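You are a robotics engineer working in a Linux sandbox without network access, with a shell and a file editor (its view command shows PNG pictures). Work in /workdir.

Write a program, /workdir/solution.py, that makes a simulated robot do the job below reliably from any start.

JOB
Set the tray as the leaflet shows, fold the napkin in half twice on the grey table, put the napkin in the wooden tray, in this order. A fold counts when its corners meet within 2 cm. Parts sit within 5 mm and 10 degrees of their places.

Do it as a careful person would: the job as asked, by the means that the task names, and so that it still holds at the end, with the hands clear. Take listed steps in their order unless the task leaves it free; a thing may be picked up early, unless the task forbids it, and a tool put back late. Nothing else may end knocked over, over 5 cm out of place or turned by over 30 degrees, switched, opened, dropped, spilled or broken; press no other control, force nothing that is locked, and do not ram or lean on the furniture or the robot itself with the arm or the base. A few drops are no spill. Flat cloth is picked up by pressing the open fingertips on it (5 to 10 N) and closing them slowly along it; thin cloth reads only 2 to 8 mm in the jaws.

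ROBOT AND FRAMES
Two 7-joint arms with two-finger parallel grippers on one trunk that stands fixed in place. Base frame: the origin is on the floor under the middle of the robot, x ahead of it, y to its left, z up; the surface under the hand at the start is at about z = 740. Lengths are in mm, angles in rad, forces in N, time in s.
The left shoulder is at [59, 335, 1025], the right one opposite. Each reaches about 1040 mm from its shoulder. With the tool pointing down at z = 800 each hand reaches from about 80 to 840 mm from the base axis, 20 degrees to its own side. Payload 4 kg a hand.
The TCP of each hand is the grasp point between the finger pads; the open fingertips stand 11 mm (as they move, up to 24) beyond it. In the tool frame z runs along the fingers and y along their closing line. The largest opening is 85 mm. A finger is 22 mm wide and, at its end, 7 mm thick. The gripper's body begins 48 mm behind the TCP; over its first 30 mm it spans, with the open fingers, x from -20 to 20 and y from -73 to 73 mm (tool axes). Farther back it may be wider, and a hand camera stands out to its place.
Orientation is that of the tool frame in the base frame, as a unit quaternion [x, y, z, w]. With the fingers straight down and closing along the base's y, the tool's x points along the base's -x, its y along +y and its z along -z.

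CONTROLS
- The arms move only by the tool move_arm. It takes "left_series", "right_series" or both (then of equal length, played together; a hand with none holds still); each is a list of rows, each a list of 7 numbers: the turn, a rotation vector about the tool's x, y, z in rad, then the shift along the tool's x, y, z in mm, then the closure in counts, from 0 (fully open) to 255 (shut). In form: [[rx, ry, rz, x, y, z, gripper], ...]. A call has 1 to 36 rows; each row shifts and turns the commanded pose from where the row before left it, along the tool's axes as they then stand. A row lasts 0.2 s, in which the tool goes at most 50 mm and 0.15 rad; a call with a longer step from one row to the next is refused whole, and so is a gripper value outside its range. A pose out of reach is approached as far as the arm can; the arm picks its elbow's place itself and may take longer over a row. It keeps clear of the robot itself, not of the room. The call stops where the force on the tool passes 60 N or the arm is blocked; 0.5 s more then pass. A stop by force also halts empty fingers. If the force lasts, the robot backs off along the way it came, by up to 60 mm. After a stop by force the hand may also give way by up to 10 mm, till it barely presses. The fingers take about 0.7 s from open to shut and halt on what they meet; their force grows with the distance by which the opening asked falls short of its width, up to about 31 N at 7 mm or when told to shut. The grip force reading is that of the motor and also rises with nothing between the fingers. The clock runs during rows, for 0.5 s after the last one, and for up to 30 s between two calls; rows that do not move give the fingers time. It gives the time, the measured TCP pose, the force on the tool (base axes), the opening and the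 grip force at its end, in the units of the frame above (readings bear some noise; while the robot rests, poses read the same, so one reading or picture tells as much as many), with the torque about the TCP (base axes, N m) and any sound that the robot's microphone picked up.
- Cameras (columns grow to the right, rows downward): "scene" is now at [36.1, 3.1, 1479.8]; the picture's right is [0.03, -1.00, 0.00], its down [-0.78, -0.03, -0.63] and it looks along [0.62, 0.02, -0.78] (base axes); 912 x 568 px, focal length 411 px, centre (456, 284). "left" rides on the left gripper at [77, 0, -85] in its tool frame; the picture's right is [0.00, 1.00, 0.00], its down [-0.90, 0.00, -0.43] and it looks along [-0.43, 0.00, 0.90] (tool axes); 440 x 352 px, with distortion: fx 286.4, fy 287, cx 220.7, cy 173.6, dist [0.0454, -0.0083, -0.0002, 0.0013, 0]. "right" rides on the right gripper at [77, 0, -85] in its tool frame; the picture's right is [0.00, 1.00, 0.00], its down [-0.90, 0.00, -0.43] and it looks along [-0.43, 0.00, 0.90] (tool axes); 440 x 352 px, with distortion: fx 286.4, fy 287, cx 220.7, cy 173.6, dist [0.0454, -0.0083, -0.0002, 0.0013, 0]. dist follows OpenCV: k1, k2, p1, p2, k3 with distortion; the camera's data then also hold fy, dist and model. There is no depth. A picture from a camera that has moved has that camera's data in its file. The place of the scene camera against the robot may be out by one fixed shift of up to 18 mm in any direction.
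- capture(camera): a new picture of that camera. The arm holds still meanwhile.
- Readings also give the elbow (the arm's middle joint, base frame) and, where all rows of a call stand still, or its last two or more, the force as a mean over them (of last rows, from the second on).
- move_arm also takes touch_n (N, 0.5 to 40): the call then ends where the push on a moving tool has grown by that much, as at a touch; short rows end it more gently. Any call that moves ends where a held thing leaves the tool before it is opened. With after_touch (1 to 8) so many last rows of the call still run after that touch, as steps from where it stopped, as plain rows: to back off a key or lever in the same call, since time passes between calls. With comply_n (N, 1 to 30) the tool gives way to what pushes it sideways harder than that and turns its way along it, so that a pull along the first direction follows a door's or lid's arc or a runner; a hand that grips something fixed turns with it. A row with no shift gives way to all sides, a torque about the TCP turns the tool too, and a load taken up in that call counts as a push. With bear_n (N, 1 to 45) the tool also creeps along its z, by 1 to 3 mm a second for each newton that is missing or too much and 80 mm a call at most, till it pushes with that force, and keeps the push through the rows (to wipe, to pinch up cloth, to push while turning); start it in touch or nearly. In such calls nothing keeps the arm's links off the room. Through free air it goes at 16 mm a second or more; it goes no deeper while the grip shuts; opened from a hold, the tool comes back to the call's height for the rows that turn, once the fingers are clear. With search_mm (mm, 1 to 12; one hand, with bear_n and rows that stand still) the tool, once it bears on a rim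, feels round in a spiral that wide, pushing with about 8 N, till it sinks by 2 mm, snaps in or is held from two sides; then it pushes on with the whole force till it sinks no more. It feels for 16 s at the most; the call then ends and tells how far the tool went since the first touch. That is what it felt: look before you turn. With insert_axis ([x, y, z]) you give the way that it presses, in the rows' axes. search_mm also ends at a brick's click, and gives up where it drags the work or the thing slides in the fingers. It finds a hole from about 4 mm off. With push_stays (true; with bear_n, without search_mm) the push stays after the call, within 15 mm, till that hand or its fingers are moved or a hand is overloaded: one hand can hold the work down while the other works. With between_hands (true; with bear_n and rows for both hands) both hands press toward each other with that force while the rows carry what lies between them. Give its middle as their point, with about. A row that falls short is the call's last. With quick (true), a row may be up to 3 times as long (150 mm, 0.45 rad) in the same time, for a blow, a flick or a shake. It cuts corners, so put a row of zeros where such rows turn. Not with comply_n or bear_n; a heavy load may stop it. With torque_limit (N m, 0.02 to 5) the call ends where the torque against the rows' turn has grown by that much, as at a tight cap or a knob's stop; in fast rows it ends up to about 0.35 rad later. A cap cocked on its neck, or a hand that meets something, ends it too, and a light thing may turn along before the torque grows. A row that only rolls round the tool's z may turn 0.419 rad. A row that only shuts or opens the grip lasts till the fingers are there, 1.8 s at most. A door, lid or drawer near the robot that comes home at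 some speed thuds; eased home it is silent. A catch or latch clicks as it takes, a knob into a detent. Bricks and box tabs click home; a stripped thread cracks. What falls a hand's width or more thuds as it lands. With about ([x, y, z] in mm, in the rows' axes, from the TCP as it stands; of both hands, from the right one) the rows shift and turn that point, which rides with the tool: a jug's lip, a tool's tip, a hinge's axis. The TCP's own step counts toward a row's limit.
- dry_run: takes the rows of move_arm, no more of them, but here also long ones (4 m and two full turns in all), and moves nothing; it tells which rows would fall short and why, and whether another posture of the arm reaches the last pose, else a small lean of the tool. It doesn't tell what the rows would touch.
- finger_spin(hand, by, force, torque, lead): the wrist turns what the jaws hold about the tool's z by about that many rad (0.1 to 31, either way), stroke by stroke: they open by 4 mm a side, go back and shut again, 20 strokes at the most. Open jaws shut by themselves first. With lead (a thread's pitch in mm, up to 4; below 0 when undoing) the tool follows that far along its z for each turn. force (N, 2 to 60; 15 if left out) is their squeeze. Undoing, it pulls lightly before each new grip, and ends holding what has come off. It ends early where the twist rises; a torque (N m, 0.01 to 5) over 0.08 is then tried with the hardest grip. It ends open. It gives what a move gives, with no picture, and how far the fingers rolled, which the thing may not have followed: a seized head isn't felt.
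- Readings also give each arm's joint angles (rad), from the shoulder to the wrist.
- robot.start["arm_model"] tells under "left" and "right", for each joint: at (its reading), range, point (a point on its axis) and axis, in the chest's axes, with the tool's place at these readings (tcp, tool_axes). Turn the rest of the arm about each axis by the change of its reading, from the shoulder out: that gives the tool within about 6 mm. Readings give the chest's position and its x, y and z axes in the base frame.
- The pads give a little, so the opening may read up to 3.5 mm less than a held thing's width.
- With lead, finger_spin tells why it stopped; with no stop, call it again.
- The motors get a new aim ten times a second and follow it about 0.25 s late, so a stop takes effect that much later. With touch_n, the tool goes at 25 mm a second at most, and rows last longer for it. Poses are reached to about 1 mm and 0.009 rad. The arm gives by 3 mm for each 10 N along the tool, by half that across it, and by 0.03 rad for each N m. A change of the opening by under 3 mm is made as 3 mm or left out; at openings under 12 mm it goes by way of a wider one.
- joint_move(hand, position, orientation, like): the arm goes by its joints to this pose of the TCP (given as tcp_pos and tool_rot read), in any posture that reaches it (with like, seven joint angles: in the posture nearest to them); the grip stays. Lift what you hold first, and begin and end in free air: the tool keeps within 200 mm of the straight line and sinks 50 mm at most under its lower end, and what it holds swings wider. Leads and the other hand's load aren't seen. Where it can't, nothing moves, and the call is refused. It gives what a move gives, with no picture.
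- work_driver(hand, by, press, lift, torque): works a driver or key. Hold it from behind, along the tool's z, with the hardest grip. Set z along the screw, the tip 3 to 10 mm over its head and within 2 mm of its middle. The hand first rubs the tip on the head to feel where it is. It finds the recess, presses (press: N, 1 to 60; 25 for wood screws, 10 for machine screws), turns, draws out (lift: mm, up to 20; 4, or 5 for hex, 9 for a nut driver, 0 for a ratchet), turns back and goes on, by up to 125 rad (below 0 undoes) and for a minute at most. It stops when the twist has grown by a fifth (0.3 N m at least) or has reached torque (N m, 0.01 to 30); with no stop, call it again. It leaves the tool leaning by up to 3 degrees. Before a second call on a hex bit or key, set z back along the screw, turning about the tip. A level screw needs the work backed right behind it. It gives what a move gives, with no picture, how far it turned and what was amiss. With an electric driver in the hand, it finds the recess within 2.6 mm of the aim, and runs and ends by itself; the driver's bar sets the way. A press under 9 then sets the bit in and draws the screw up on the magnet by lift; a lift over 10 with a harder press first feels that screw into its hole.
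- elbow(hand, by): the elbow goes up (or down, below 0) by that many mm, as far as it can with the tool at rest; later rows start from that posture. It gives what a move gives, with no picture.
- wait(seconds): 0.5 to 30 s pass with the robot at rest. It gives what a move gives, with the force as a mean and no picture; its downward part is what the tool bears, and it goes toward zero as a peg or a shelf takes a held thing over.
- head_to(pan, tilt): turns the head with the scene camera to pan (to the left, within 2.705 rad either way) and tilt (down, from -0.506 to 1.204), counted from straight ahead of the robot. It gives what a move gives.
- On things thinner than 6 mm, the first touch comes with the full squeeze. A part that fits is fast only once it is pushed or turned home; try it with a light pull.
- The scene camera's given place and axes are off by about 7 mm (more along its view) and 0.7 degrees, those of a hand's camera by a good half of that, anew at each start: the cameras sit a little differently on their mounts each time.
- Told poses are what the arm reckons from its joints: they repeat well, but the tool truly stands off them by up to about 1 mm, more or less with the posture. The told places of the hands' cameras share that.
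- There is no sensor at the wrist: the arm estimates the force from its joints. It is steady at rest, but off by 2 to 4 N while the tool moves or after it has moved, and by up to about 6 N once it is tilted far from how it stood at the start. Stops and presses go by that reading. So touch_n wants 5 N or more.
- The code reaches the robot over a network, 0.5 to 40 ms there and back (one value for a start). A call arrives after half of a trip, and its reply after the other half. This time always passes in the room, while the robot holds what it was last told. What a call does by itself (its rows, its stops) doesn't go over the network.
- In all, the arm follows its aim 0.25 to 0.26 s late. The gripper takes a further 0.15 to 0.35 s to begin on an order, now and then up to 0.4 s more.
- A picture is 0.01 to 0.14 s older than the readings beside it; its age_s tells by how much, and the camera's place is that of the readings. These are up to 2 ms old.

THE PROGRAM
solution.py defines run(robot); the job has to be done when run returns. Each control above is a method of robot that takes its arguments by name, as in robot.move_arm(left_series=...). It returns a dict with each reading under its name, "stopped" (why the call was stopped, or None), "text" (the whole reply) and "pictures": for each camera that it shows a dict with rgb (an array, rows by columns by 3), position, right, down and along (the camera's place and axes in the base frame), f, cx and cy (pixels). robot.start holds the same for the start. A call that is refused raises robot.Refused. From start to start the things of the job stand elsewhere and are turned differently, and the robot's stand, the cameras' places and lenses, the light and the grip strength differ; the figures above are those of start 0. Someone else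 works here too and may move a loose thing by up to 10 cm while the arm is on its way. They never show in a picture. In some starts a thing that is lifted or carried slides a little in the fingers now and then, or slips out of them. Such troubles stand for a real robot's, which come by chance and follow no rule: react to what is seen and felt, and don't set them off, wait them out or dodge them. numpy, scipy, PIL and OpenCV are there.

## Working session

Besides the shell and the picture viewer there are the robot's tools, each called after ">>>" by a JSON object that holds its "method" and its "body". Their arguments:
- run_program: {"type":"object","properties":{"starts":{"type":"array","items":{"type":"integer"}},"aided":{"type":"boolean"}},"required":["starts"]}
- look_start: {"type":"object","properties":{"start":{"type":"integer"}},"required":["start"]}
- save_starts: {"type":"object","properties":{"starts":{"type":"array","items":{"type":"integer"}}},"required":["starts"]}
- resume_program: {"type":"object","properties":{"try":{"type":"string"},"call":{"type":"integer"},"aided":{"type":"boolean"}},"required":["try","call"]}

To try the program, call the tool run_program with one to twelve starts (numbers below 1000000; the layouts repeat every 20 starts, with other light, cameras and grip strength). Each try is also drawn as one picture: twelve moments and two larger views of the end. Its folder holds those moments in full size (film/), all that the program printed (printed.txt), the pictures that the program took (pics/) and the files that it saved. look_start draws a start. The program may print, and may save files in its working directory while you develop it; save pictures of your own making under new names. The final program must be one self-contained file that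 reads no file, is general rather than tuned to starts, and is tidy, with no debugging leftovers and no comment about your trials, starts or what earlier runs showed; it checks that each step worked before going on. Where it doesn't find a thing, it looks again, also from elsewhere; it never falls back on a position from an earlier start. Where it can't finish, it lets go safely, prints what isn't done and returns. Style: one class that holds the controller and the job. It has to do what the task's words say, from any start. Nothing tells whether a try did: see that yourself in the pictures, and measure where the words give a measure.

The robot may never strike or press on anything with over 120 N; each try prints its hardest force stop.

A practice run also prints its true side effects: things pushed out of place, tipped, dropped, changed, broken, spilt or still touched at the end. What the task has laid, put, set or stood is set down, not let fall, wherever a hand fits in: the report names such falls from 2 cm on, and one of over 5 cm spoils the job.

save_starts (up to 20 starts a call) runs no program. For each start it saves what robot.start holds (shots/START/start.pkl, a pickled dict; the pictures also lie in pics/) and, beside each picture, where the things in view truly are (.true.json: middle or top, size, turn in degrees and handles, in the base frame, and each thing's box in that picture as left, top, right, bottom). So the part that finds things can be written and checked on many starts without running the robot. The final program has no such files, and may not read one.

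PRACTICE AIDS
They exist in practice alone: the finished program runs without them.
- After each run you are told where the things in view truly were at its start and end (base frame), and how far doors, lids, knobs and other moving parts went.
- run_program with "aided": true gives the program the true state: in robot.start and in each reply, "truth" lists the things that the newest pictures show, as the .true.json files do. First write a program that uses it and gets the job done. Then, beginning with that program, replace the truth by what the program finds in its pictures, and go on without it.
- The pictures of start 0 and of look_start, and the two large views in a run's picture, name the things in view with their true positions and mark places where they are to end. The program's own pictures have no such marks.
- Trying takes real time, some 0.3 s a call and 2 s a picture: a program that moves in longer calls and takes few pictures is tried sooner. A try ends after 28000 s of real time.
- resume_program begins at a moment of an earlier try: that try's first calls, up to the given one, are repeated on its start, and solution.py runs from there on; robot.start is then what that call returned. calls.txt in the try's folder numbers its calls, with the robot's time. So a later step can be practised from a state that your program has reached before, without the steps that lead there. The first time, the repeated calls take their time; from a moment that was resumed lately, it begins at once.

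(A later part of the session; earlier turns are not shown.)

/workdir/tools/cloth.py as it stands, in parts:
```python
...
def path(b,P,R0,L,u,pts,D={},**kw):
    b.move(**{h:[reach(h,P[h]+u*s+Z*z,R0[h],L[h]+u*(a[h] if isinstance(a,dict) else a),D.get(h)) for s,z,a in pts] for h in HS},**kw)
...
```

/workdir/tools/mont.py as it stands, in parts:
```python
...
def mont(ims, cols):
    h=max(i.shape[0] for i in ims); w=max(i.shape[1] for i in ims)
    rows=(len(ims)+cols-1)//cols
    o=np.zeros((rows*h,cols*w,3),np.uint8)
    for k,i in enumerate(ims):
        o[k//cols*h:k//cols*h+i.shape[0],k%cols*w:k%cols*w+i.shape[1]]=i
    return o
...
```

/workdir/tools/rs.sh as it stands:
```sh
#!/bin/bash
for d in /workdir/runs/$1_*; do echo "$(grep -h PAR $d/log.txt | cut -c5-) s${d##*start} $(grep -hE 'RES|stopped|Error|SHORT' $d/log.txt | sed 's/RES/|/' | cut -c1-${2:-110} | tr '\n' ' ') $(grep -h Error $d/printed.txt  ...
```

View /workdir/view/a.png

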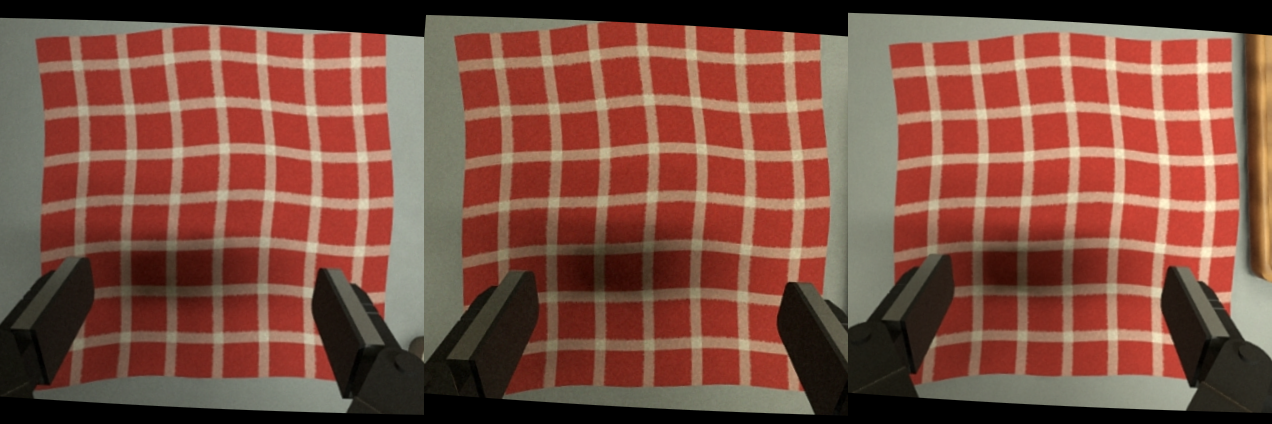

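```bash
cd /workdir && cat exp/e15.py; tools/rs.sh 029 120 | cut -c1-260; python3 - <<'E'
import cv2,numpy as np,sys,glob
sys.path.insert(0,'tools'); from mont import mont
print(sorted(x.split('/')[-1] for x in glob.glob('runs/029_start*')), sorted(x.split('/')[-1] for x in glob.glob(glob.glob('runs/029_start*')[0]+'/*.png')))
E
```

```text
S=[0,1,3,4,7,8,11,12,13,14,17,19]
def slay(b,C,o,w,a,mode,hz):
    K=C[o]; near=(K[0]+K[3])/2; far=(K[1]+K[2])/2; u=unit(flat(far-near)); v=perp(u); c=flat(near)+TZ*Z; m=c+u*a
    P={'left':m-v*15,'right':m-v*(149-22)+u*3}
    R0={'left':tool(head(v)),'right':tool(head(-v))}; L={'left':v*0.2,'right':-v*0.2}; D={'left':v,'right':-v}
    take(b,'f2',P,R0,L,w,9,D=D); ws='w%.0f/%.0f'%tuple(b.last[h+'_gripper_width'] for h in HS); b.snap('left','g0')
    lam=a+w/2; H=303-lam; P={'left':P['left']-u*a+v*2,'right':P['right']-u*a-v*2}; s0=40
    path(b,P,R0,L,u,[(a+10,30,0),(70,110,0),(70,200,0),(s0-15,H+20,0)],step=18); b.snap('scene','s0'); K=corners(b)[o]
    ws+=' hang '+' '.join('%d,%d,%d'%(k@u,k@v,k[2]) for k in K-flat(b.pose('left')[0])-Z*TZ)
    path(b,P,R0,L,u,[(s0-15,H,0),(s0+25,H-35,0),(s0+110,H-105,0),(s0+165,H-152,0),(s0+120,H-165,0)],step=14); b.snap('left','g1')
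    K=corners(b)[o]; t=(K[1]+K[2])/2-c; ws+=' target %d,%d'%(t@u-s0,t@v); P={h:P[h]+flat(t) for h in HS}
    ln=-0.5 if mode=='lean' else 0; e=lam+0.35*(hz-5)
    path(b,P,R0,L,u,[(e+28,62,ln/2),(e+6,max(hz+10,30),ln),(e,hz,ln)],step=12); b.snap('left','g2'); b.show('down')
    al=lambda *x,**kw:b.move(**{h:x for h in HS},**kw)
    if mode=='lean':
        al((None,None,cnt(22),1)); b.snap('left','g3'); path(b,P,R0,L,u,[(e-45,hz+8,ln),(e-55,hz+70,ln/2)],step=10)
    elif mode=='drop':
        al((None,None,cnt(80),1)); b.snap('left','g3'); path(b,P,R0,L,u,[(e,hz+70,0)],step=15)
    else:
        p={h:b.pose(h)[0] for h in HS}; al((None,None,None,4),bear_n=3); p={h:b.pose(h)[0] for h in HS}; xs=np.linspace(6,w,6)
        b.move(**{h:[y for x in xs for y in ((p[h]-u*x/2,None,cnt(x),2),)] for h in HS},bear_n=3); b.snap('left','g3')
        b.move(**{h:[(b.pose(h)[0]+Z*70,)] for h in HS})
    C1=view(b,'g4',c+t+u*70-v*75); log('RES',ws,'->',rel(C1,o),'z',(C1[o][:,2]-TZ).astype(int).tolist())
def main(b):
    b.loose=True
    k=S.index(START%20); V=[(44,19,'lean',25),(44,19,'drop',30),(44,19,'lean',12),(64,29,'lean',35),(64,29,'drop',45),(64,29,'lean',20),(50,36,'press',8),(50,36,'press',8),(50,36,'drop',40),(50,36,'lean',25),(44,19,'lean',35),(64,29,'drop',25)][k]; log('PAR',V)
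    C,o=begin(b); C=fold1(b,C,o); slay(b,C,o,*V)
(44, 19, 'drop', 30) s1 | w5/4 hang 0,0,274 13,-10,1 9,1,12 0,9,282 target -5,-13 -> -21,11 -5,16 14,14 M39 z [8, 1, 1, 19]  
(44, 19, 'lean', 12) s3 | w6/3 hang 0,-8,272 3,-35,1 8,-11,11 0,1,280 target 18,-29 -> -33,14 -22,26 -12,13 M35 z [2, 1, 1, 4]  
(44, 19, 'lean', 25) s0 | w7/4 hang 0,2,276 -5,0,1 -5,12,18 0,14,281 target -1,-11 -> -28,2 -3,22 -5,9 M32 z [2, 1, 3, 4]  
(44, 19, 'lean', 35) s17   stopped: stopped in row 11 (left hand): the arm was blocked (upper arm on something outside); the commanded pose is no  
(50, 36, 'drop', 40) s13 | w8/4 hang -8,6,242 10,-13,1 12,19,20 -9,15,251 target -4,0 -> -86,-19 -61,3 -14,5 M88 z [2, 1, 1, 5]  
(50, 36, 'lean', 25) s14 | w9/4 hang -26,-48,169 17,-36,1 -24,4,16 -8,12,241 target -13,-37 -> -134,-1 -110,60 -63,27 M134 z [1, 1, 2, 1]  
(50, 36, 'press', 8) s11 | w9/5 hang -5,8,241 6,-6,1 -2,16,15 -10,13,243 target -5,-5 -> -25,-8 -14,10 -10,3 M26 z [3, 1, 1, 5]  
(50, 36, 'press', 8) s12 | w10/5 hang -16,-38,178 24,-35,1 -17,14,19 -11,14,245 target 1,-20 -> -105,-3 -112,48 -59,24 M121 z [1, 1, 2, 2]  
(64, 29, 'drop', 25) s19 | w3/7 hang -3,1,244 -1,10,1 -7,19,21 -1,12,255 target -10,-5 -> -44,15 -51,17 -1,11 M53 z [4, 1, 1, 9]  
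(64, 29, 'drop', 45) s7 | w4/8 hang -8,-2,243 -6,23,1 -9,33,21 -1,13,256 target -24,12 -> -55,-2 -49,0 7,12 M63 z [3, 4, 1, 3]  
(64, 29, 'lean', 20) s8   SHORT left [ 26.   9. -68.] ['left hand out of reach, approached as far as the arm can: row 3 (row 3: joint 4 at its e   SHORT right [ 26.  -8. -69.] ['left hand out of reach, approached as far as the arm can: row 3 (row 3: joint 4 at
(64, 29, 'lean', 35) s4 | w4/4 hang 0,6,263 0,-2,1 -7,25,19 -1,14,257 target -2,0 -> -60,-1 -39,21 -4,6 M60 z [2, 1, 1, 3]  
['029_start0', '029_start1', '029_start11', '029_start12', '029_start13', '029_start14', '029_start17', '029_start19', '029_start3', '029_start4', '029_start7', '029_start8'] ['f1end.png', 'f1up.png', 'film.png', 'g0.png', 'g1.png', 'g2.png', 'g3.png', 'g4.png', 'n0.png', 'n1.png', 's0.png']
```

```bash
cd /workdir && cat runs/027_*/log.txt | tail -22 | cut -c1-160; python3 - <<'E'
import cv2,numpy as np,sys,glob
sys.path.insert(0,'tools'); from mont import mont
d=glob.glob('runs/027_*')[0]; ims=[]
for t in ('f1end','k2','k3','k4','s0','s1','s2','s3','f2end'):
    i=cv2.imread(d+'/%s.png'%t)
    if i.shape[1]>500: i=cv2.resize(i[150:430,130:480],(440,352))
    ims.append(i)
cv2.imwrite('view/a.png',mont(ims,3))
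E
```

```text
f1 GAP 01(u+5 v-5)7 32(u+8 v-1)9
over [15. 10. 17. 18.]
k shut t 111.5 EY257 r [396, 108, 765] Fz1.6 w2.8 ey-130
in hand [[86.0, 96.0, 240.0], [-6.0, -1.0, 3.0], [-9.0, -0.0, 1.0], [68.0, 98.0, 236.0]]
f2 shut t 119.3 EY240 l [485, 121, 767] Fz6.9 w2.0 ey237 r [402, 107, 765] Fz-0.4 w2.8 ey-130
hang t 124.1 EY263 l [534, 109, 1065] Fz-2.2 w2.0 ey263 r [450, 93, 1059] Fz-0.9 w2.8 ey-282
[[ 460.  113. 1042.]
 [ 463.  111. 1043.]
 [ 459.  118.  777.]
 [ 455.  127.  775.]]
target 129.6245994052088 55.3511437083876
[[539. 186. 752.]
 [542. 184. 754.]
 [495. 156. 741.]
 [474. 160. 741.]]
down t 133.4 EY315 l [617, 180, 777] Fz1.1 w2.0 ey269 r [528, 166, 769] Fz-0.3 w2.8 ey-156
  SHORT left [13.  3.  5.] []
  SHORT right [-14.   5.  -3.] []
f2end view t 152.9 EY295 l [512, 231, 902] Fz-4.2 w85.3 ey295 r [450, -250, 950] Fz-0.2 w19.6 ey-316
f2end [[478,165,741],[532,168,740],[558,174,741],[498,159,741]] top 775.0 open 0.27 d01 54 d32 62 d03 21 d12 27 d13 35
RES f2 26,6 -34,-9 -54,-3 M80
real 272
```

View /workdir/view/a.png

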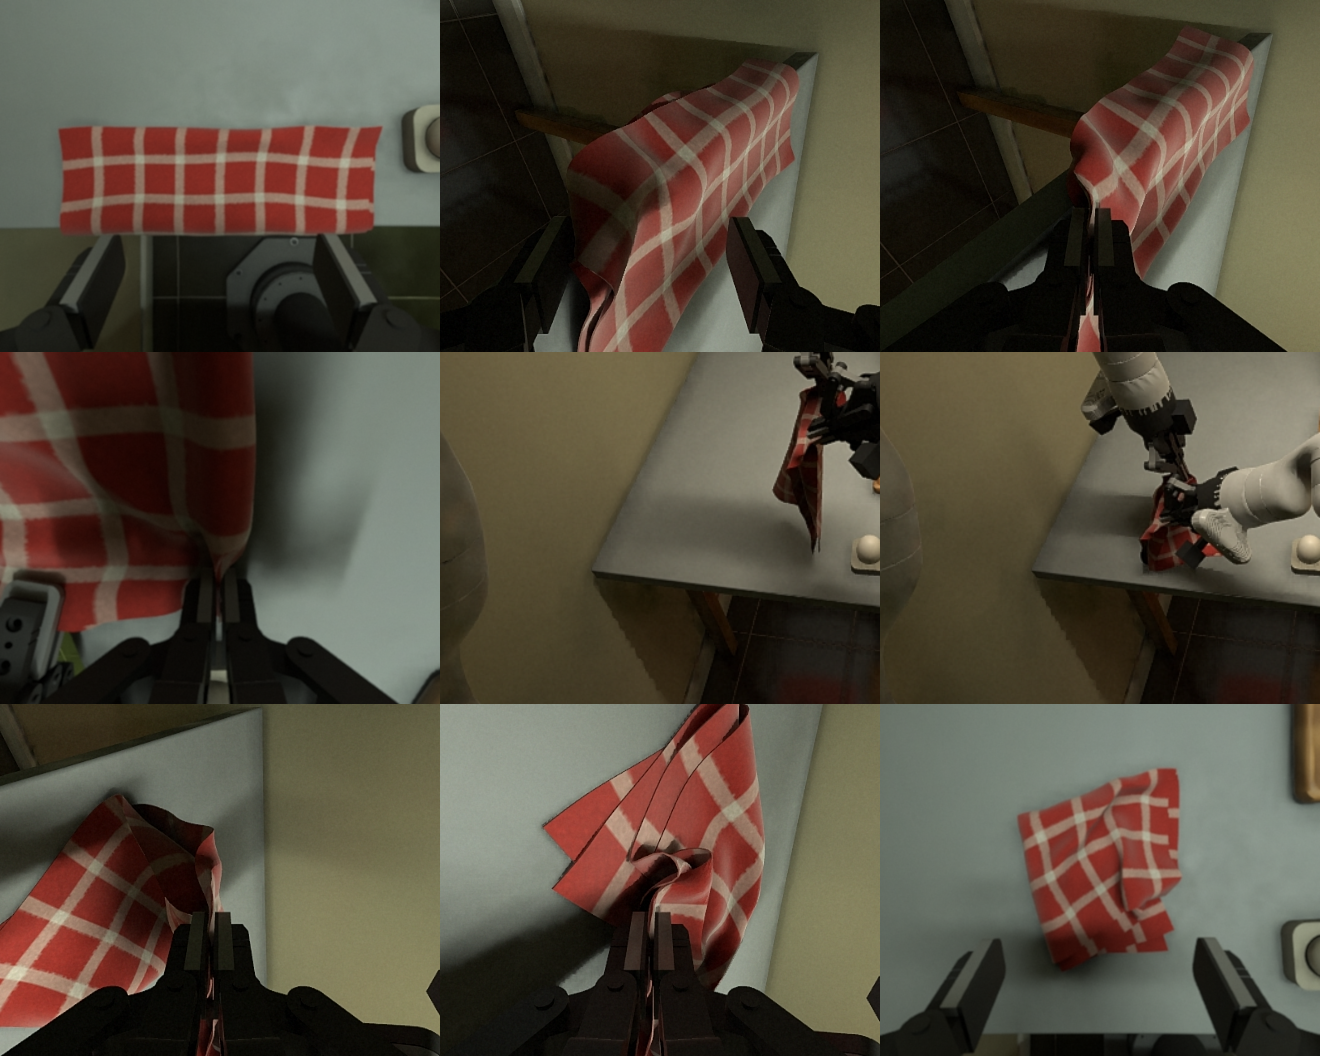

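```bash
cd /workdir; ls; ls src tools exp; wc -l src/* tools/*; cat tools/mk.sh tools/mk2.sh tools/rs.sh
```

```text
__pycache__
exp
pics
runs
shots
solution.py
src
start0
tools
view
exp:
d1.py
e1.py
e10.py
e11.py
e12.py
e13.py
e14.py
e15.py
e2.py
e3.py
e4.py
e5.py
e6.py
e7.py
e8.py
e9.py
j.py

src:
a_head.py
b_motion.py
c_vision.py
d_tray.py
dev.py
final.txt
z_tail.py

tools:
base.py
cl.sh
cloth.py
crop.py
det.py
edge.py
fix030.pkl
hang.py
jay.py
logs.sh
mk.sh
mk2.sh
mont.py
off.py
pat.py
rect.py
rs.sh
sheet.py
st.py
tl.sh
vis0.py
   158 src/a_head.py
   109 src/b_motion.py
   158 src/c_vision.py
   376 src/d_tray.py
    79 src/dev.py
   811 src/final.txt
    10 src/z_tail.py
   109 tools/base.py
     1 tools/cl.sh
   211 tools/cloth.py
     8 tools/crop.py
   105 tools/det.py
    59 tools/edge.py
     1 tools/fix030.pkl
    14 tools/hang.py
    41 tools/jay.py
     3 tools/logs.sh
     2 tools/mk.sh
     2 tools/mk2.sh
    14 tools/mont.py
    12 tools/off.py
    47 tools/pat.py
    15 tools/rect.py
     2 tools/rs.sh
    16 tools/sheet.py
    26 tools/st.py
     2 tools/tl.sh
    45 tools/vis0.py
  2436 total
#!/bin/bash
cat /workdir/tools/base.py /workdir/tools/cloth.py /workdir/tools/edge.py $1 > /workdir/solution.py
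#!/bin/bash
cd /workdir; cat src/[a-z]_*.py > src/final.txt; cat src/final.txt src/dev.py $1 > solution.py; python3 -m py_compile solution.py
#!/bin/bash
for d in /workdir/runs/$1_*; do echo "$(grep -h PAR $d/log.txt | cut -c5-) s${d##*start} $(grep -hE 'RES|stopped|Error|SHORT' $d/log.txt | sed 's/RES/|/' | cut -c1-${2:-110} | tr '\n' ' ') $(grep -h Error $d/printed.txt | tail -1)"; done | sort
```

```bash
cd /workdir; cat tools/base.py tools/cloth.py
```

```text
import time, pickle, os
import numpy as np, cv2
from scipy.spatial.transform import Rotation as Rot
Z=np.array([0,0,1.0]); HS=('left','right')
SH={'left':np.array([59,335,1025.]),'right':np.array([59,-335,1025.])}
START=int(os.getcwd().split('start')[-1].split('_')[0]) if 'start' in os.getcwd() else 0
VAR=START//20
def log(*a):
    with open('log.txt','a') as f: print(*a,file=f)
def unit(v): v=np.array(v,float); return v/np.linalg.norm(v)
def head(v): return np.arctan2(v[1],v[0])
def wrap(a): return (a+np.pi)%(2*np.pi)-np.pi
def cnt(w): return float(np.clip(3*(85-w),0,255))
def tip(w): return 11+np.sqrt(56.8**2-(37-(85-w)/2)**2)-43
def tool(yaw, lean=0.0, side=0.0):
    c,s=np.cos(yaw),np.sin(yaw)
    return np.array([[c,s,0],[s,-c,0],[0,0,-1.0]])@Rot.from_rotvec([side,lean,0]).as_matrix()
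def angles(R):
    up=R.T@-Z; ax=np.cross(up,Z); n=np.linalg.norm(ax)
    rv=ax/n*np.arctan2(n,up[2]) if n>1e-9 else np.zeros(3)
    R0=R@Rot.from_rotvec(-rv).as_matrix()
    return np.array([head(R0[:,0]),rv[1],rv[0]])
def lean_to(R,d,a):
    return Rot.from_rotvec(unit(np.cross(Z,[d[0],d[1],0]))*a).as_matrix()@R
def reachable(h,p,R,lim=722):
    """lean R toward the shoulder just as far as needed"""
    for a in np.arange(0,1.0,0.02):
        R1=lean_to(R,SH[h]-p,a)
        if np.linalg.norm(p-309*R1[:,2]-SH[h])<lim: break
    return R1
class Halt(Exception): pass
class Base:
    def __init__(s, robot):
        s.r=robot; s.last=robot.start; s.grip={}; s.chunk=36; s.ey=0; s.loose=False
        for h in HS:
            w=s.last[h+'_gripper_width']; s.grip[h]=255 if s.last[h+'_gripper_force']>10 else cnt(w)
    def pose(s,h):
        return np.array(s.last[h+'_tcp_pos'],float), Rot.from_quat(s.last[h+'_tool_rot']).as_matrix()
    def state(s,h,p,R,g):
        a=angles(R); psi=head(p-SH[h]); a[0]=psi+wrap(a[0]-psi)
        return np.array([*p,*a,g])
    def move(s,step=25,turn=0.12,**kw):
        ways={h:kw.pop(h) for h in HS if h in kw}; st={}
        for h,way in ways.items():
            p,R=s.pose(h); g=s.grip[h]; st[h]=[s.state(h,p,R,g)]
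            for w in way:
                w=list(w)+[None]*3
                p=p if w[0] is None else np.array(w[0],float); R=R if w[1] is None else w[1]; g=g if w[2] is None else w[2]
                st[h].append(s.state(h,p,R,g))
            s.grip[h]=g
        rows={h:[] for h in ways}
        for i in range(len(next(iter(ways.values())))):
            k=1
            for h in ways:
                d=st[h][i+1]-st[h][i]; w=ways[h][i]
                k=max(k,int(np.ceil(max(np.linalg.norm(d[:3])/step,np.linalg.norm(d[3:6])/turn))),w[3] if len(w)>3 else 1)
            for h in ways:
                S=np.linspace(st[h][i],st[h][i+1],k+1)
                for a,b in zip(S,S[1:]):
                    Ra,Rb=tool(*a[3:6]),tool(*b[3:6])
                    rows[h].append([float(v) for v in (*Rot.from_matrix(Ra.T@Rb).as_rotvec(),*(Ra.T@(b[:3]-a[:3])),b[6])])
        n=len(next(iter(rows.values())))
        for i in range(0,n,s.chunk):
            s.last=s.r.move_arm(**{h+'_series':v[i:i+s.chunk] for h,v in rows.items()},**kw)
            s.ey=max(s.ey,s.last['left_elbow'][1])
            if s.last['stopped'] and 'left the tool' in s.last['stopped'] and (s.loose or min(s.grip[h] for h in ways)<200):
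                log('  (left the tool)'); return s.move(step,turn,**ways,**kw)
            if s.last['stopped']:
                log('  stopped:',s.last['stopped'][:150])
                if 'touch_n' not in kw: s.show('halt'); raise Halt()
                break
        for h in ways:
            e=np.linalg.norm(s.pose(h)[0]-st[h][-1][:3])
            if e>10 and not kw: log('  SHORT',h,np.round(s.pose(h)[0]-st[h][-1][:3]),[l[:160] for l in s.last['text'].split('\n') if 'row' in l])
        return s.last
    def go(s,h,*way,**kw): return s.move(**{h:way},**kw)
    def show(s,tag='',hs=HS,q=False):
        L=s.last
        ey,s.ey=s.ey,0
        log(tag,'t',L['clock'],'EY%.0f'%ey,*[f"{h[0]} {np.round(L[h+'_tcp_pos']).astype(int).tolist()} Fz{L[h+'_force'][2]} w{L[h+'_gripper_width']} ey{L[h+'_elbow'][1]:.0f}"+(f" q{np.round(L[h+'_joint angles'],1).tolist()}" if q else '') for h in hs])
    def snap(s,cam,tag):
        r=s.r.capture(camera=cam); pic=r['pictures'][cam]
        pickle.dump(dict(pic=pic,last={k:v for k,v in s.last.items() if k!='pictures'},truth=r.get('truth')),open(tag+'.pkl','wb'))
        cv2.imwrite(tag+'.png',pic['rgb'][:,:,::-1])
        return r
    def truth(s,name,r=None):
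        return [t for t in (r or s.r.start)['truth'] if t['name']==name]
def nap(b,tag,cam='scene',quiet=False):
    r=b.snap(cam,tag); n=[t for t in r['truth'] if t['name']=='napkin']
    if n:
        C=np.array(n[0]['own_corners'])
        if not quiet: log(tag,str(C.astype(int).tolist()).replace(' ',''),'top',n[0]['top_z'],'open',n[0]['lies_open'],*['d%d%d %.0f'%(i,j,np.linalg.norm(C[i]-C[j])) for i,j in((0,1),(3,2),(0,3),(1,2),(0,2),(1,3)) if np.linalg.norm(C[i]-C[j])<70])
        return C
def run(robot):
    t=time.time(); b=Base(robot)
    try: main(b)
    except Halt: pass
    log('real',round(time.time()-t)); robot.head_to(pan=-2.5,tilt=-0.3)
def pinch(b,hs,w,f=7,scoop=None,slow=False):
    al=lambda *w,**kw: b.move(**{h:w for h in hs},**kw)
    al((None,None,None,5),bear_n=f)
    end=5 if slow else 13; ws=list(np.linspace(w,end,int((w-end)//4)+1))+[3]; way={}
    for h in hs:
        way[h]=[]; p=b.pose(h)[0]
        for x0,x in zip(ws,ws[1:]):
            if scoop is not None: p=p+scoop*(x0-x)/2*(0.6 if x==3 else 1); way[h].append((p,None,None,1))
            way[h].append((None,None,cnt(x) if x>3 else 255,1))
        way[h].append((None,None,None,2))
    b.move(**way,bear_n=f)
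GHOST=False; TZ=740
def flat(v): return np.array([v[0],v[1],0.0])
def perp(v): return np.array([-v[1],v[0],0.0])
def along(a): return np.array([np.cos(a),np.sin(a),0.0])
def tilted(R,l):
    return Rot.from_rotvec(np.cross(Z,flat(l))).as_matrix()@R
def reach(h,pt,R0,l=(0,0,0),d=None,lim=712,w=0):
    """pose for fingertip point pt"""
    d=unit(flat(SH[h]-pt) if d is None else d)
    for a in np.arange(0,1.2,0.02):
        R=tilted(R0,np.array(l,float)+a*d)
        p=pt-tip(w)*R[:,2]
        if np.linalg.norm(p-309*R[:,2]-SH[h])<lim: break
    return p,R
def posture(h,p,R):
    W=p-309*R[:,2]-SH[h]; d=min(np.linalg.norm(W),733); az=head(W); sg=1 if h=='right' else -1
    q2=np.arctan2(np.hypot(*W[:2]),W[2])-np.arccos((420.8**2+d*d-314.3**2)/(2*420.8*d)); q4=np.arccos((d*d-420.8**2-314.3**2)/(2*420.8*314.3))
    a,q6,g=(Rot.from_euler('ZY',[az,q2+q4]).inv()*Rot.from_matrix(R)).as_euler('ZYZ')
    if abs(a)>2.2: a,q6,g=wrap(a+np.pi),-q6,g+np.pi
    return [float(x) for x in (sg*az,q2,0,q4,-sg*a,q6,sg*wrap(np.pi-g))]
def swing(b,h,p,R,g=None):
    p=np.array(p,float); like=posture(h,p,R)
    b.last=b.r.joint_move(hand=h,position=p.tolist(),orientation=Rot.from_matrix(R).as_quat().tolist(),like=like)
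    if b.last['stopped']: log('  stopped: swing',b.last['stopped']); raise Halt()
    d=np.array(b.last[h+'_joint angles'])-like
    if abs(d).max()>0.25: log('  like',h,np.round(like,1),np.round(d,1))
    if g is not None and abs(g-b.grip[h])>5: b.go(h,(None,None,g,1))
def park(b,*hs):
    for h in hs: swing(b,h,[740,SH[h][1],1140],tool(0,0.95))
def lid_away(b):
    c=np.array(b.truth('mustard lid')[0]['centre']); t=b.truth('breakfast tray')[0]; a=np.radians(t['yaw'])
    jobs=[(c,752,np.array(t['centre'])+along(a)*135,773,12)]
    for e in b.truth('boiled egg'):
        if e['centre'][2]<770 and e['centre'][1]>100: jobs.append((np.array(e['centre']),755,np.array(t['centre'])+along(a)*58+perp(along(a))*5,765,43))
    for c,z,q,zq,w in jobs:
        R=tool(head(c-SH['right']),0.3); p=np.array([c[0],c[1],z])-tip(w)*R[:,2]
        b.go('right',(p+Z*80,R,cnt(w+25)),(p,),(None,None,cnt(w-8),4),(p+Z*100,),step=35)
        R=tool(0,0.3); p=np.array([q[0],q[1],zq])-tip(w)*R[:,2]
        b.go('right',(p+Z*80,R),(p,),(None,None,cnt(w+25),4),(p+Z*100,),step=35)
    aside(b); b.show('lid')
def aside(b):
    swing(b,'right',[450,-250,950],tool(0,0.2))
def order(C):
    """near-right, far-right, far-left, near-left indices"""
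    d=C-C.mean(0); i=int(np.argmin(d[:,0]+d[:,1])); o=np.argsort(wrap(np.arctan2(d[:,1],d[:,0])-head(d[i])+0.1)%(2*np.pi)); return o
def predrag(b,K,goal,yaw):
    c=flat(K.mean(0)); a0=head(K[1]+K[2]-K[0]-K[3]); best=None; w=50; h='left'
    for r in [(-125,y) for y in range(-110,70,10)]+[(x,-125) for x in range(-110,30,10)]:
        at=lambda c,a:c+r[0]*along(a)+r[1]*perp(along(a)); d=at(goal,yaw)-at(c,a0); a=a0
        for i in range(10): a+=np.cross(at(0,a),d/10)[2]/(116**2+r[0]**2+r[1]**2)
        cost=abs(a-yaw)-0.1*unit(at(0,a0))@unit(d)
        if best is None or cost<best[0]: best=cost,r,at(c,a0),d,a
    _,r,m,d,a=best; m=m+TZ*Z; log('drag',r,d.round(),np.degrees([a0,a]).round())
    p,R=reach(h,m+Z*8,tool(a0),w=w)
    swing(b,h,p+Z*110,R,cnt(w)); b.go(h,(p,),(None,None,None,1),step=35)
    b.go(h,(None,None,None,4),bear_n=6); g=b.pose(h)[0]+d
    b.go(h,(g,Rot.from_rotvec(Z*(a-a0)).as_matrix()@R),step=10,turn=0.03,bear_n=6); b.show('dragged')
    b.go(h,(g+Z*110,))
def take(b,tag,P,R0,L,w,f,D={},**kw):
    G={}
    for h in HS:
        p,R=reach(h,P[h]+Z*7,R0[h],L[h],D.get(h),w=w); G[h]=(p+Z*11*abs(R[2,0]),R)
    swing(b,'left',G['left'][0]+Z*100,G['left'][1])
    p,R=G['right']; swing(b,'right',p+[0,-130,120],R)
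    b.move(left=[(G['left'][0]+Z*30,None,cnt(w)),(G['left'][0],),(None,None,None,1)],right=[(p+Z*40,None,cnt(w)),(p,),(None,None,None,1)])
    if not GHOST: pinch(b,HS,w,f,**kw)
    b.show(tag+' shut %s'%[round(float(np.arccos(-G[h][1][2,2])),2) for h in HS])
def path(b,P,R0,L,u,pts,D={},**kw):
    b.move(**{h:[reach(h,P[h]+u*s+Z*z,R0[h],L[h]+u*(a[h] if isinstance(a,dict) else a),D.get(h)) for s,z,a in pts] for h in HS},**kw)
def lay(b,tag,P,R0,L,u,H,end,back,D={},lean=0.25,a0=0):
    path(b,P,R0,L,u,[(20-back,H,a0),(70-back,H-35,a0),(end-20,22,lean),(end,8,lean)],D,step=12); b.show(tag+' down')
    b.move(**{h:[(None,None,cnt(30),1)] for h in HS})
    path(b,P,R0,L,u,[(end+20,50,lean),(end+20,90,lean)],D,step=20)
def gaps(tag,C,pairs,u,v):
    log(tag,'GAP',*['%d%d(u%+.0f v%+.0f)%.0f'%(i,j,(C[i]-C[j])@u,(C[i]-C[j])@v,np.linalg.norm(C[i]-C[j])) for i,j in pairs])
def view(b,tag,c):
    if b.pose('right')[0][1]>-200:
        p,R=b.pose('right'); b.go('right',(p+[0,-120,40],),step=40); aside(b)
    swing(b,'left',*reach('left',np.array([min(c[0],680)-20,min(c[1],280),880]),tool(0,0.44)),0); b.show(tag+' view')
    return nap(b,tag,'left')
def fold1(b,C,o,w=45,f=8,bias=0,share=0):
    K=C[o]; near=(K[0]+K[3])/2; far=(K[1]+K[2])/2; v=unit(flat(far-near)); m=(near+far)/2; half=np.linalg.norm(far-near)/2
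    v=unit(v*(1-share)+share*unit(perp(K[0]+K[1]-K[2]-K[3]))); u=-perp(v); near,far=m-v*half,m+v*half
    P={'right':flat(near)+v*15+TZ*Z+u*bias,'left':flat(far)-v*15+TZ*Z+u*bias}
    R0={'right':tool(head(v)),'left':tool(head(v))}; L={'left':np.zeros(3),'right':np.zeros(3)}
    take(b,'f1',P,R0,L,w,f,D={'right':-v,'left':-v})
    P={'right':P['right']-v*2,'left':P['left']+v*2}; H=152-w/2; a=dict(left=0.1,right=0.55)
    path(b,P,R0,L,u,[(0,30,dict(left=0,right=0.15)),(0,H+25,a),(-75,H+25,a)],step=15); b.show('f1 up')
    if not GHOST: nap(b,'f1up',quiet=True)
    lay(b,'f1',P,R0,L,u,H,112,75,a0=a)
    C1=view(b,'f1end',(near+far)/2+u*50)
    if GHOST: C1=C.copy(); C1[o[[0,3]]]=near-u*18; C1[o[[1,2]]]=far-u*18
    gaps('f1',C1[o],((0,3),(1,2)),u,v)
    return C1
def fold2(b,C,o,w=50,f=9,ins=16,ln=0.2,bias=0,insr=None,slow=False):
    K=C[o]; near=(K[0]+K[3])/2; far=(K[1]+K[2])/2; u=unit(flat(near-far)); v=-perp(u); m=flat(near+far)/2+TZ*Z+u*bias
    P={'left':m-v*ins,'right':m-v*(149-(insr or 16))}
    R0={'left':tool(head(v)),'right':tool(head(-v))}; L={'left':v*ln,'right':-v*ln}
    take(b,'f2',P,R0,L,w,f,slow=slow,D={'left':v,'right':-v})
    P={'right':P['right']-v*2,'left':P['left']+v*2}; H=152-w/2
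    path(b,P,R0,L,u,[(0,30,0),(0,H+25,0),(-95,H+25,0)],step=15); b.show('f2 up')
    if not GHOST: nap(b,'f2up',quiet=True)
    lay(b,'f2',P,R0,L,u,H,92,95)
    C1=view(b,'f2end',m-v*75+u*30)
    if GHOST: C1=C*0+m-u*40
    gaps('f2',C1[o],((0,3),(1,2),(0,1),(3,2),(0,2),(3,1)),u,v)
    return C1,u,v
def carry(b,C,o,u,v,t,w=45,f=8,ins=17,out=6,scoop=True,far=False,ln=0.2,slow=False):
    K=flat(C.mean(0))+TZ*Z; m=K+u*(148+out-w/2) if not far else K-u*(out+4-w/2)
    P={'left':m-v*ins,'right':m-v*(149-17)}
    R0={'left':tool(head(v)),'right':tool(head(-v))}; L={'left':v*ln,'right':-v*ln}
    take(b,'c',P,R0,L,w,f,scoop=(u if far else -u) if scoop else None,slow=slow,D={'left':v,'right':-v})
    H=148+out-w+6 if scoop else 148+out-w/2-8
    path(b,P,R0,L,u,[(-20,30,0),(-80,H+10,0),(-80,H+100,0)] if not far else [(20,30,0),(60,H+10,0),(60,H+100,0)],step=15); b.show('c up')
    if not GHOST: nap(b,'cup',quiet=True)
    c=flat(t['top'])+Z*(TZ+8); X=along(np.radians(t['yaw'])); v2=X*np.sign(X[1]); u2=perp(v2)
    c=c-X*8; half=np.linalg.norm(P['left']-P['right'])/2+2
    P={'left':c+v2*half-u2*70,'right':c-v2*half-u2*70}; R0={'left':tool(head(v2)),'right':tool(head(-v2))}
    L={'left':v2*(0.1 if X[1]>0 else 0.3),'right':-v2*(0.3 if X[1]>0 else 0.05)}
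    D={'left':u2+0.5*v2,'right':u2}
    path(b,P,R0,L,u2,[(40,H+92,0),(-10,H+25,0)],D,step=20); b.show('c over')
    if not GHOST: nap(b,'cover',quiet=True)
    lay(b,'c',P,R0,L,u2,H,H+8,15,D)
    p,R=b.pose('left'); b.go('left',(p+[0,100,60],),step=40); swing(b,'left',[500,250,1000],tool(0,0.3))
    swing(b,'right',*reach('right',c+Z*140+u2*20,tool(0,0.44)),0); b.show('c end')
    if GHOST: return
    C=nap(b,'cend','right'); gaps('c',C[o],((0,3),(1,2),(0,1),(3,2),(0,2),(3,1)),u2,v2); log('corner at',np.round([(C.mean(0)-c)@u2,(C.mean(0)-c)@v2]))
def prepare(b,C,front,hy):
    o=order(C); K=C[o]; near=(K[0]+K[3])/2; yaw=0.04
    y=min(near[1],hy+165); x=max(front+20,min(near[0],59-15+np.sqrt(695**2-(y+335)**2))); goal=np.array([x,y,0]); log('goal',goal.round(),'from',near.round())
    v=along(yaw); c=goal+v*152; predrag(b,K,c,yaw)
    C1=view(b,'n1',c)
    if GHOST: C1=C.copy(); C1[o]=[c+151*(i*v+j*perp(v)) for i,j in((-1,-1),(1,-1),(1,1),(-1,1))]
    return C1,o
def begin(b):
    park(b,'left'); aside(b); b.show('park',q=True); lid_away(b)
    return prepare(b,nap(b,'n0'),b.truth('grey table')[0]['top'][0]-345,b.truth('pulp holder')[0]['centre'][1]+70)
def order_of(run):
    d=pickle.load(open(f'/workdir/runs/{run}/n0.pkl','rb')); return order(np.array([t for t in d['truth'] if t['name']=='napkin'][0]['own_corners']))

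def carry1(b,C,o,u,v,t,mid,w=45,f=8,out=6):
    h='right'; K=flat(C.mean(0))+TZ*Z; d=u if mid else unit(u-v); Ln=148 if mid else 205
    m=K+d*(Ln+out-w/2)-(v*74 if mid else 0); R0=tool(head(perp(d)*np.sign(perp(d)[0]+0.01*(-perp(d)[1])))) if not mid else tool(head(-v))
    park(b,'left'); ax=flat(R0[:,0]); p,R=reach(h,m+Z*7,R0,d=ax*np.sign(ax@(SH[h]-m)),w=w)
    swing(b,h,p+Z*100,R); b.go(h,(p+Z*30,None,cnt(w)),(p,),(None,None,None,1)); pinch(b,[h],w,f); b.show('c shut')
    H=Ln+out-w/2-8; pt=lambda P,R0,d,s,z,a:reach(h,P+d*s+Z*z,R0,d*a)
    b.go(h,pt(m,R0,d,-20,30,0),pt(m,R0,d,-Ln*0.6,H+10,0),pt(m,R0,d,-Ln*0.6,H+90,0),step=15); b.snap('scene','cup')
    c=flat(t['top'])+Z*(TZ+8); X=along(np.radians(t['yaw'])); v2=X*np.sign(X[1]); u2=perp(v2); d2=u2 if mid else unit(u2-v2)
    R2=Rot.from_rotvec(Z*wrap(head(d2)-head(d))).as_matrix()@R0; P=c-d2*(Ln/2-4)
    b.go(h,pt(P,R2,d2,40,H+85,0),pt(P,R2,d2,-10,H+25,0),step=20); b.snap('scene','cover')
    b.go(h,*[pt(P,R2,d2,*x) for x in [(5,H,0),(55,H-35,0),(H-12,22,0.25),(H+8,8,0.25)]],step=12)
    b.go(h,(None,None,cnt(30),1)); b.go(h,pt(P,R2,d2,H+28,50,0.25),pt(P,R2,d2,H+28,110,0.25),step=20)
    swing(b,h,*reach(h,c+Z*140+u2*20,tool(0,0.44)),0); nap(b,'cend',h)
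def jog(b,C,u,v,tag,depth=20):
    h='left'; K=flat(C.mean(0))+TZ*Z; d=unit(u-v); m=K+d*depth; p,R=reach(h,m+Z*7,tool(head(d)),w=85)
    swing(b,h,p+Z*100,R,0); b.go(h,(p,),(None,None,None,1)); b.go(h,(None,None,None,5),bear_n=5)
    b.go(h,*[(None,None,cnt(x),1) for x in np.arange(80,2*(depth+11)-12,-4)],bear_n=5); b.snap(h,tag+'in')
    b.go(h,(b.pose(h)[0]+Z*100,)); return view(b,tag,K+d*100)

def rel(C,o):
    C=C[o]; return ' '.join('%d,%d'%tuple(x[:2]) for x in (C-C[0])[1:])+' M%d'%max(np.linalg.norm(a-c) for a in C for c in C)
def hang1(b,tag,o,m,d,H,back,end,w=45,f=8,h='left',flip=False,lean=0.25,**kw):
    R0=tool(head(-perp(d))+(np.pi if flip else 0)); ax=flat(R0[:,0]); p,R=reach(h,m+Z*7,R0,d=ax*np.sign(ax@(SH[h]-m)),w=w)
    swing(b,h,p+Z*100,R); b.go(h,(p+Z*30,None,cnt(w)),(p,),(None,None,None,1)); pinch(b,[h],w,f,**kw); wd=b.last[h+'_gripper_width']
    pt=lambda s,z,a:reach(h,m+d*s+Z*z,R0,d*a)
    b.go(h,*([pt(0,30,0),pt(0,H+25,0)] if tag=='f2' else [pt(-20,30,0),pt(-90,H+5,0)]),pt(-back,H+25,0),(None,None,None,3),step=15)
    Ch=nap(b,tag+'up',quiet=True); wd2=b.last[h+'_gripper_width']
    b.go(h,*[pt(*x) for x in [(20-back,H,0),(70-back,H-35,0),(end-20,22,lean),(end,8,lean)]],step=12)
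    b.go(h,(None,None,cnt(30),1)); b.go(h,pt(end+20,50,lean),pt(end+20,90,lean),step=20)
    C=view(b,tag+'end',m+d*(end-60))
    if Ch is not None:
        K=Ch[o]; hs=' '.join('%d,%d'%(x[2],x[1]) for x in (K-K[0])[1:])
    else: hs='?'
    log('RES',tag,'w%.0f/%.0f'%(wd,wd2),'hang',hs,'->',rel(C,o))
    return C

def fold1r(b,C,o,w=45,f=8):
    K=C[o]; near=(K[0]+K[3])/2; far=(K[1]+K[2])/2; v=unit(flat(far-near)); u=perp(v)
    P={'right':flat(near)+v*15+TZ*Z,'left':flat(far)-v*15+TZ*Z}
    R0={h:tool(head(v)) for h in HS}; L={h:np.zeros(3) for h in HS}
    take(b,'f1',P,R0,L,w,f,D={'right':-v,'left':-v})
    P={'right':P['right']-v*2,'left':P['left']+v*2}; H=152-w/2; a=dict(left=-0.1,right=-0.4); e=dict(left=0.2,right=0.0); D={'right':-v,'left':-v}
    path(b,P,R0,L,u,[(0,30,dict(left=0,right=-0.15)),(-20,H+25,a),(-160,H+30,a),(-140,H,a),(-90,H-35,a),(7,22,e),(27,8,e)],D,step=13); b.show('f1 down')
    b.move(**{h:[(None,None,cnt(30),1)] for h in HS})
    path(b,P,R0,L,u,[(40,50,e),(30,90,a)],D,step=20)
    return view(b,'f1end',(near+far)/2-u*30)
def fold2r(b,C,o,w=50,f=9,ins=16,ln=0.2,bias=0,bo=0,insc=16,wc=None,**kw):
    K=C[o]; near=(K[0]+K[3])/2; far=(K[1]+K[2])/2; u=unit(flat(near-far)); v=-perp(u); m=flat(near+far)/2+TZ*Z
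    P={'right':m+v*ins-u*bo,'left':m+v*(149-insc)-u*bias}
    R0={'left':tool(head(v)),'right':tool(head(-v))}; L={'left':v*ln,'right':-v*ln}
    take(b,'f2',P,R0,L,w,f,D={'left':v,'right':-v},**kw); ws='w%.0f/%.0f'%tuple(b.last[h+'_gripper_width'] for h in HS); b.snap('right','f2grip')
    P={'right':m+v*(ins-2),'left':m+v*(151-insc)}; H=152-w/2; end=min(92,m[0]-470); back=H+60-end
    path(b,P,R0,L,u,[(0,30,0),(0,H+25,0),(-back,H+25,0)],step=15); b.show('f2 up')
    nap(b,'f2up',quiet=True)
    lay(b,'f2',P,R0,L,u,H,end,back,lean=0.15)
    C1=view(b,'f2end',m+v*75+u*(end-60)); log('RES f2',ws,rel(C1,o))
    return C1,u,v
def two_stage(b,C,o,u,v,ins=18,tw=0.0,w=42,lift=50,tag='a'):
    K=flat(C.mean(0))+TZ*Z; m=K+u*(148+6-w/2); ln=0.2 if ins<25 else 0.3
    h='left'; P=m+v*(149-ins); R0=tool(head(v)); p,R=reach(h,P+Z*7,R0,v*ln,w=w)
    swing(b,h,p+Z*100,R); b.go(h,(p+Z*30,None,cnt(w)),(p,),(None,None,None,1)); pinch(b,[h],w,8)
    P=P-u*38; b.go(h,reach(h,P+u*15+Z*25,R0,v*ln),reach(h,P+Z*lift,R0,v*(ln+tw)),step=12)
    g='right'; Q=m+v*14-u*38; Rg=tool(head(-v)); p,R=reach(g,Q+Z*22,Rg,-v*0.35,d=-v,w=0)
    swing(b,g,p+[0,-130,130],R); b.go(g,(p-R[:,2]*70,None,cnt(70))); b.snap(g,tag+'0')
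    b.go(g,(p,),step=15); b.snap(g,tag+'1'); b.go(g,(None,None,cnt(14),1),(None,None,255,1)); b.snap(g,tag+'2')
    b.go(h,(None,None,cnt(50),1)); b.snap(h,tag+'3'); P=m+v*133-u*38; b.go(h,reach(h,P+Z*22,R0,v*0.2),step=12); b.go(h,(None,None,cnt(14),1),(None,None,255,1)); b.snap(h,tag+'4')
    ws='w%.0f/%.0f'%tuple(b.last[h+'_gripper_width'] for h in HS)
    P={'left':P,'right':Q}; R0={'left':R0,'right':Rg}; L={'left':v*0.2,'right':-v*0.35}; H=108
    path(b,P,R0,L,u,[(-60,H,0),(-130,H+25,0)],{'right':-v},step=15); nap(b,tag+'up',quiet=True)
    lay(b,tag,P,R0,L,u,H,0,H+50,{'right':-v},lean=0.15)
    C1=view(b,tag+'end',K+v*75+u*75); log('RES',tag,ws,rel(C1,o)); return C1
```

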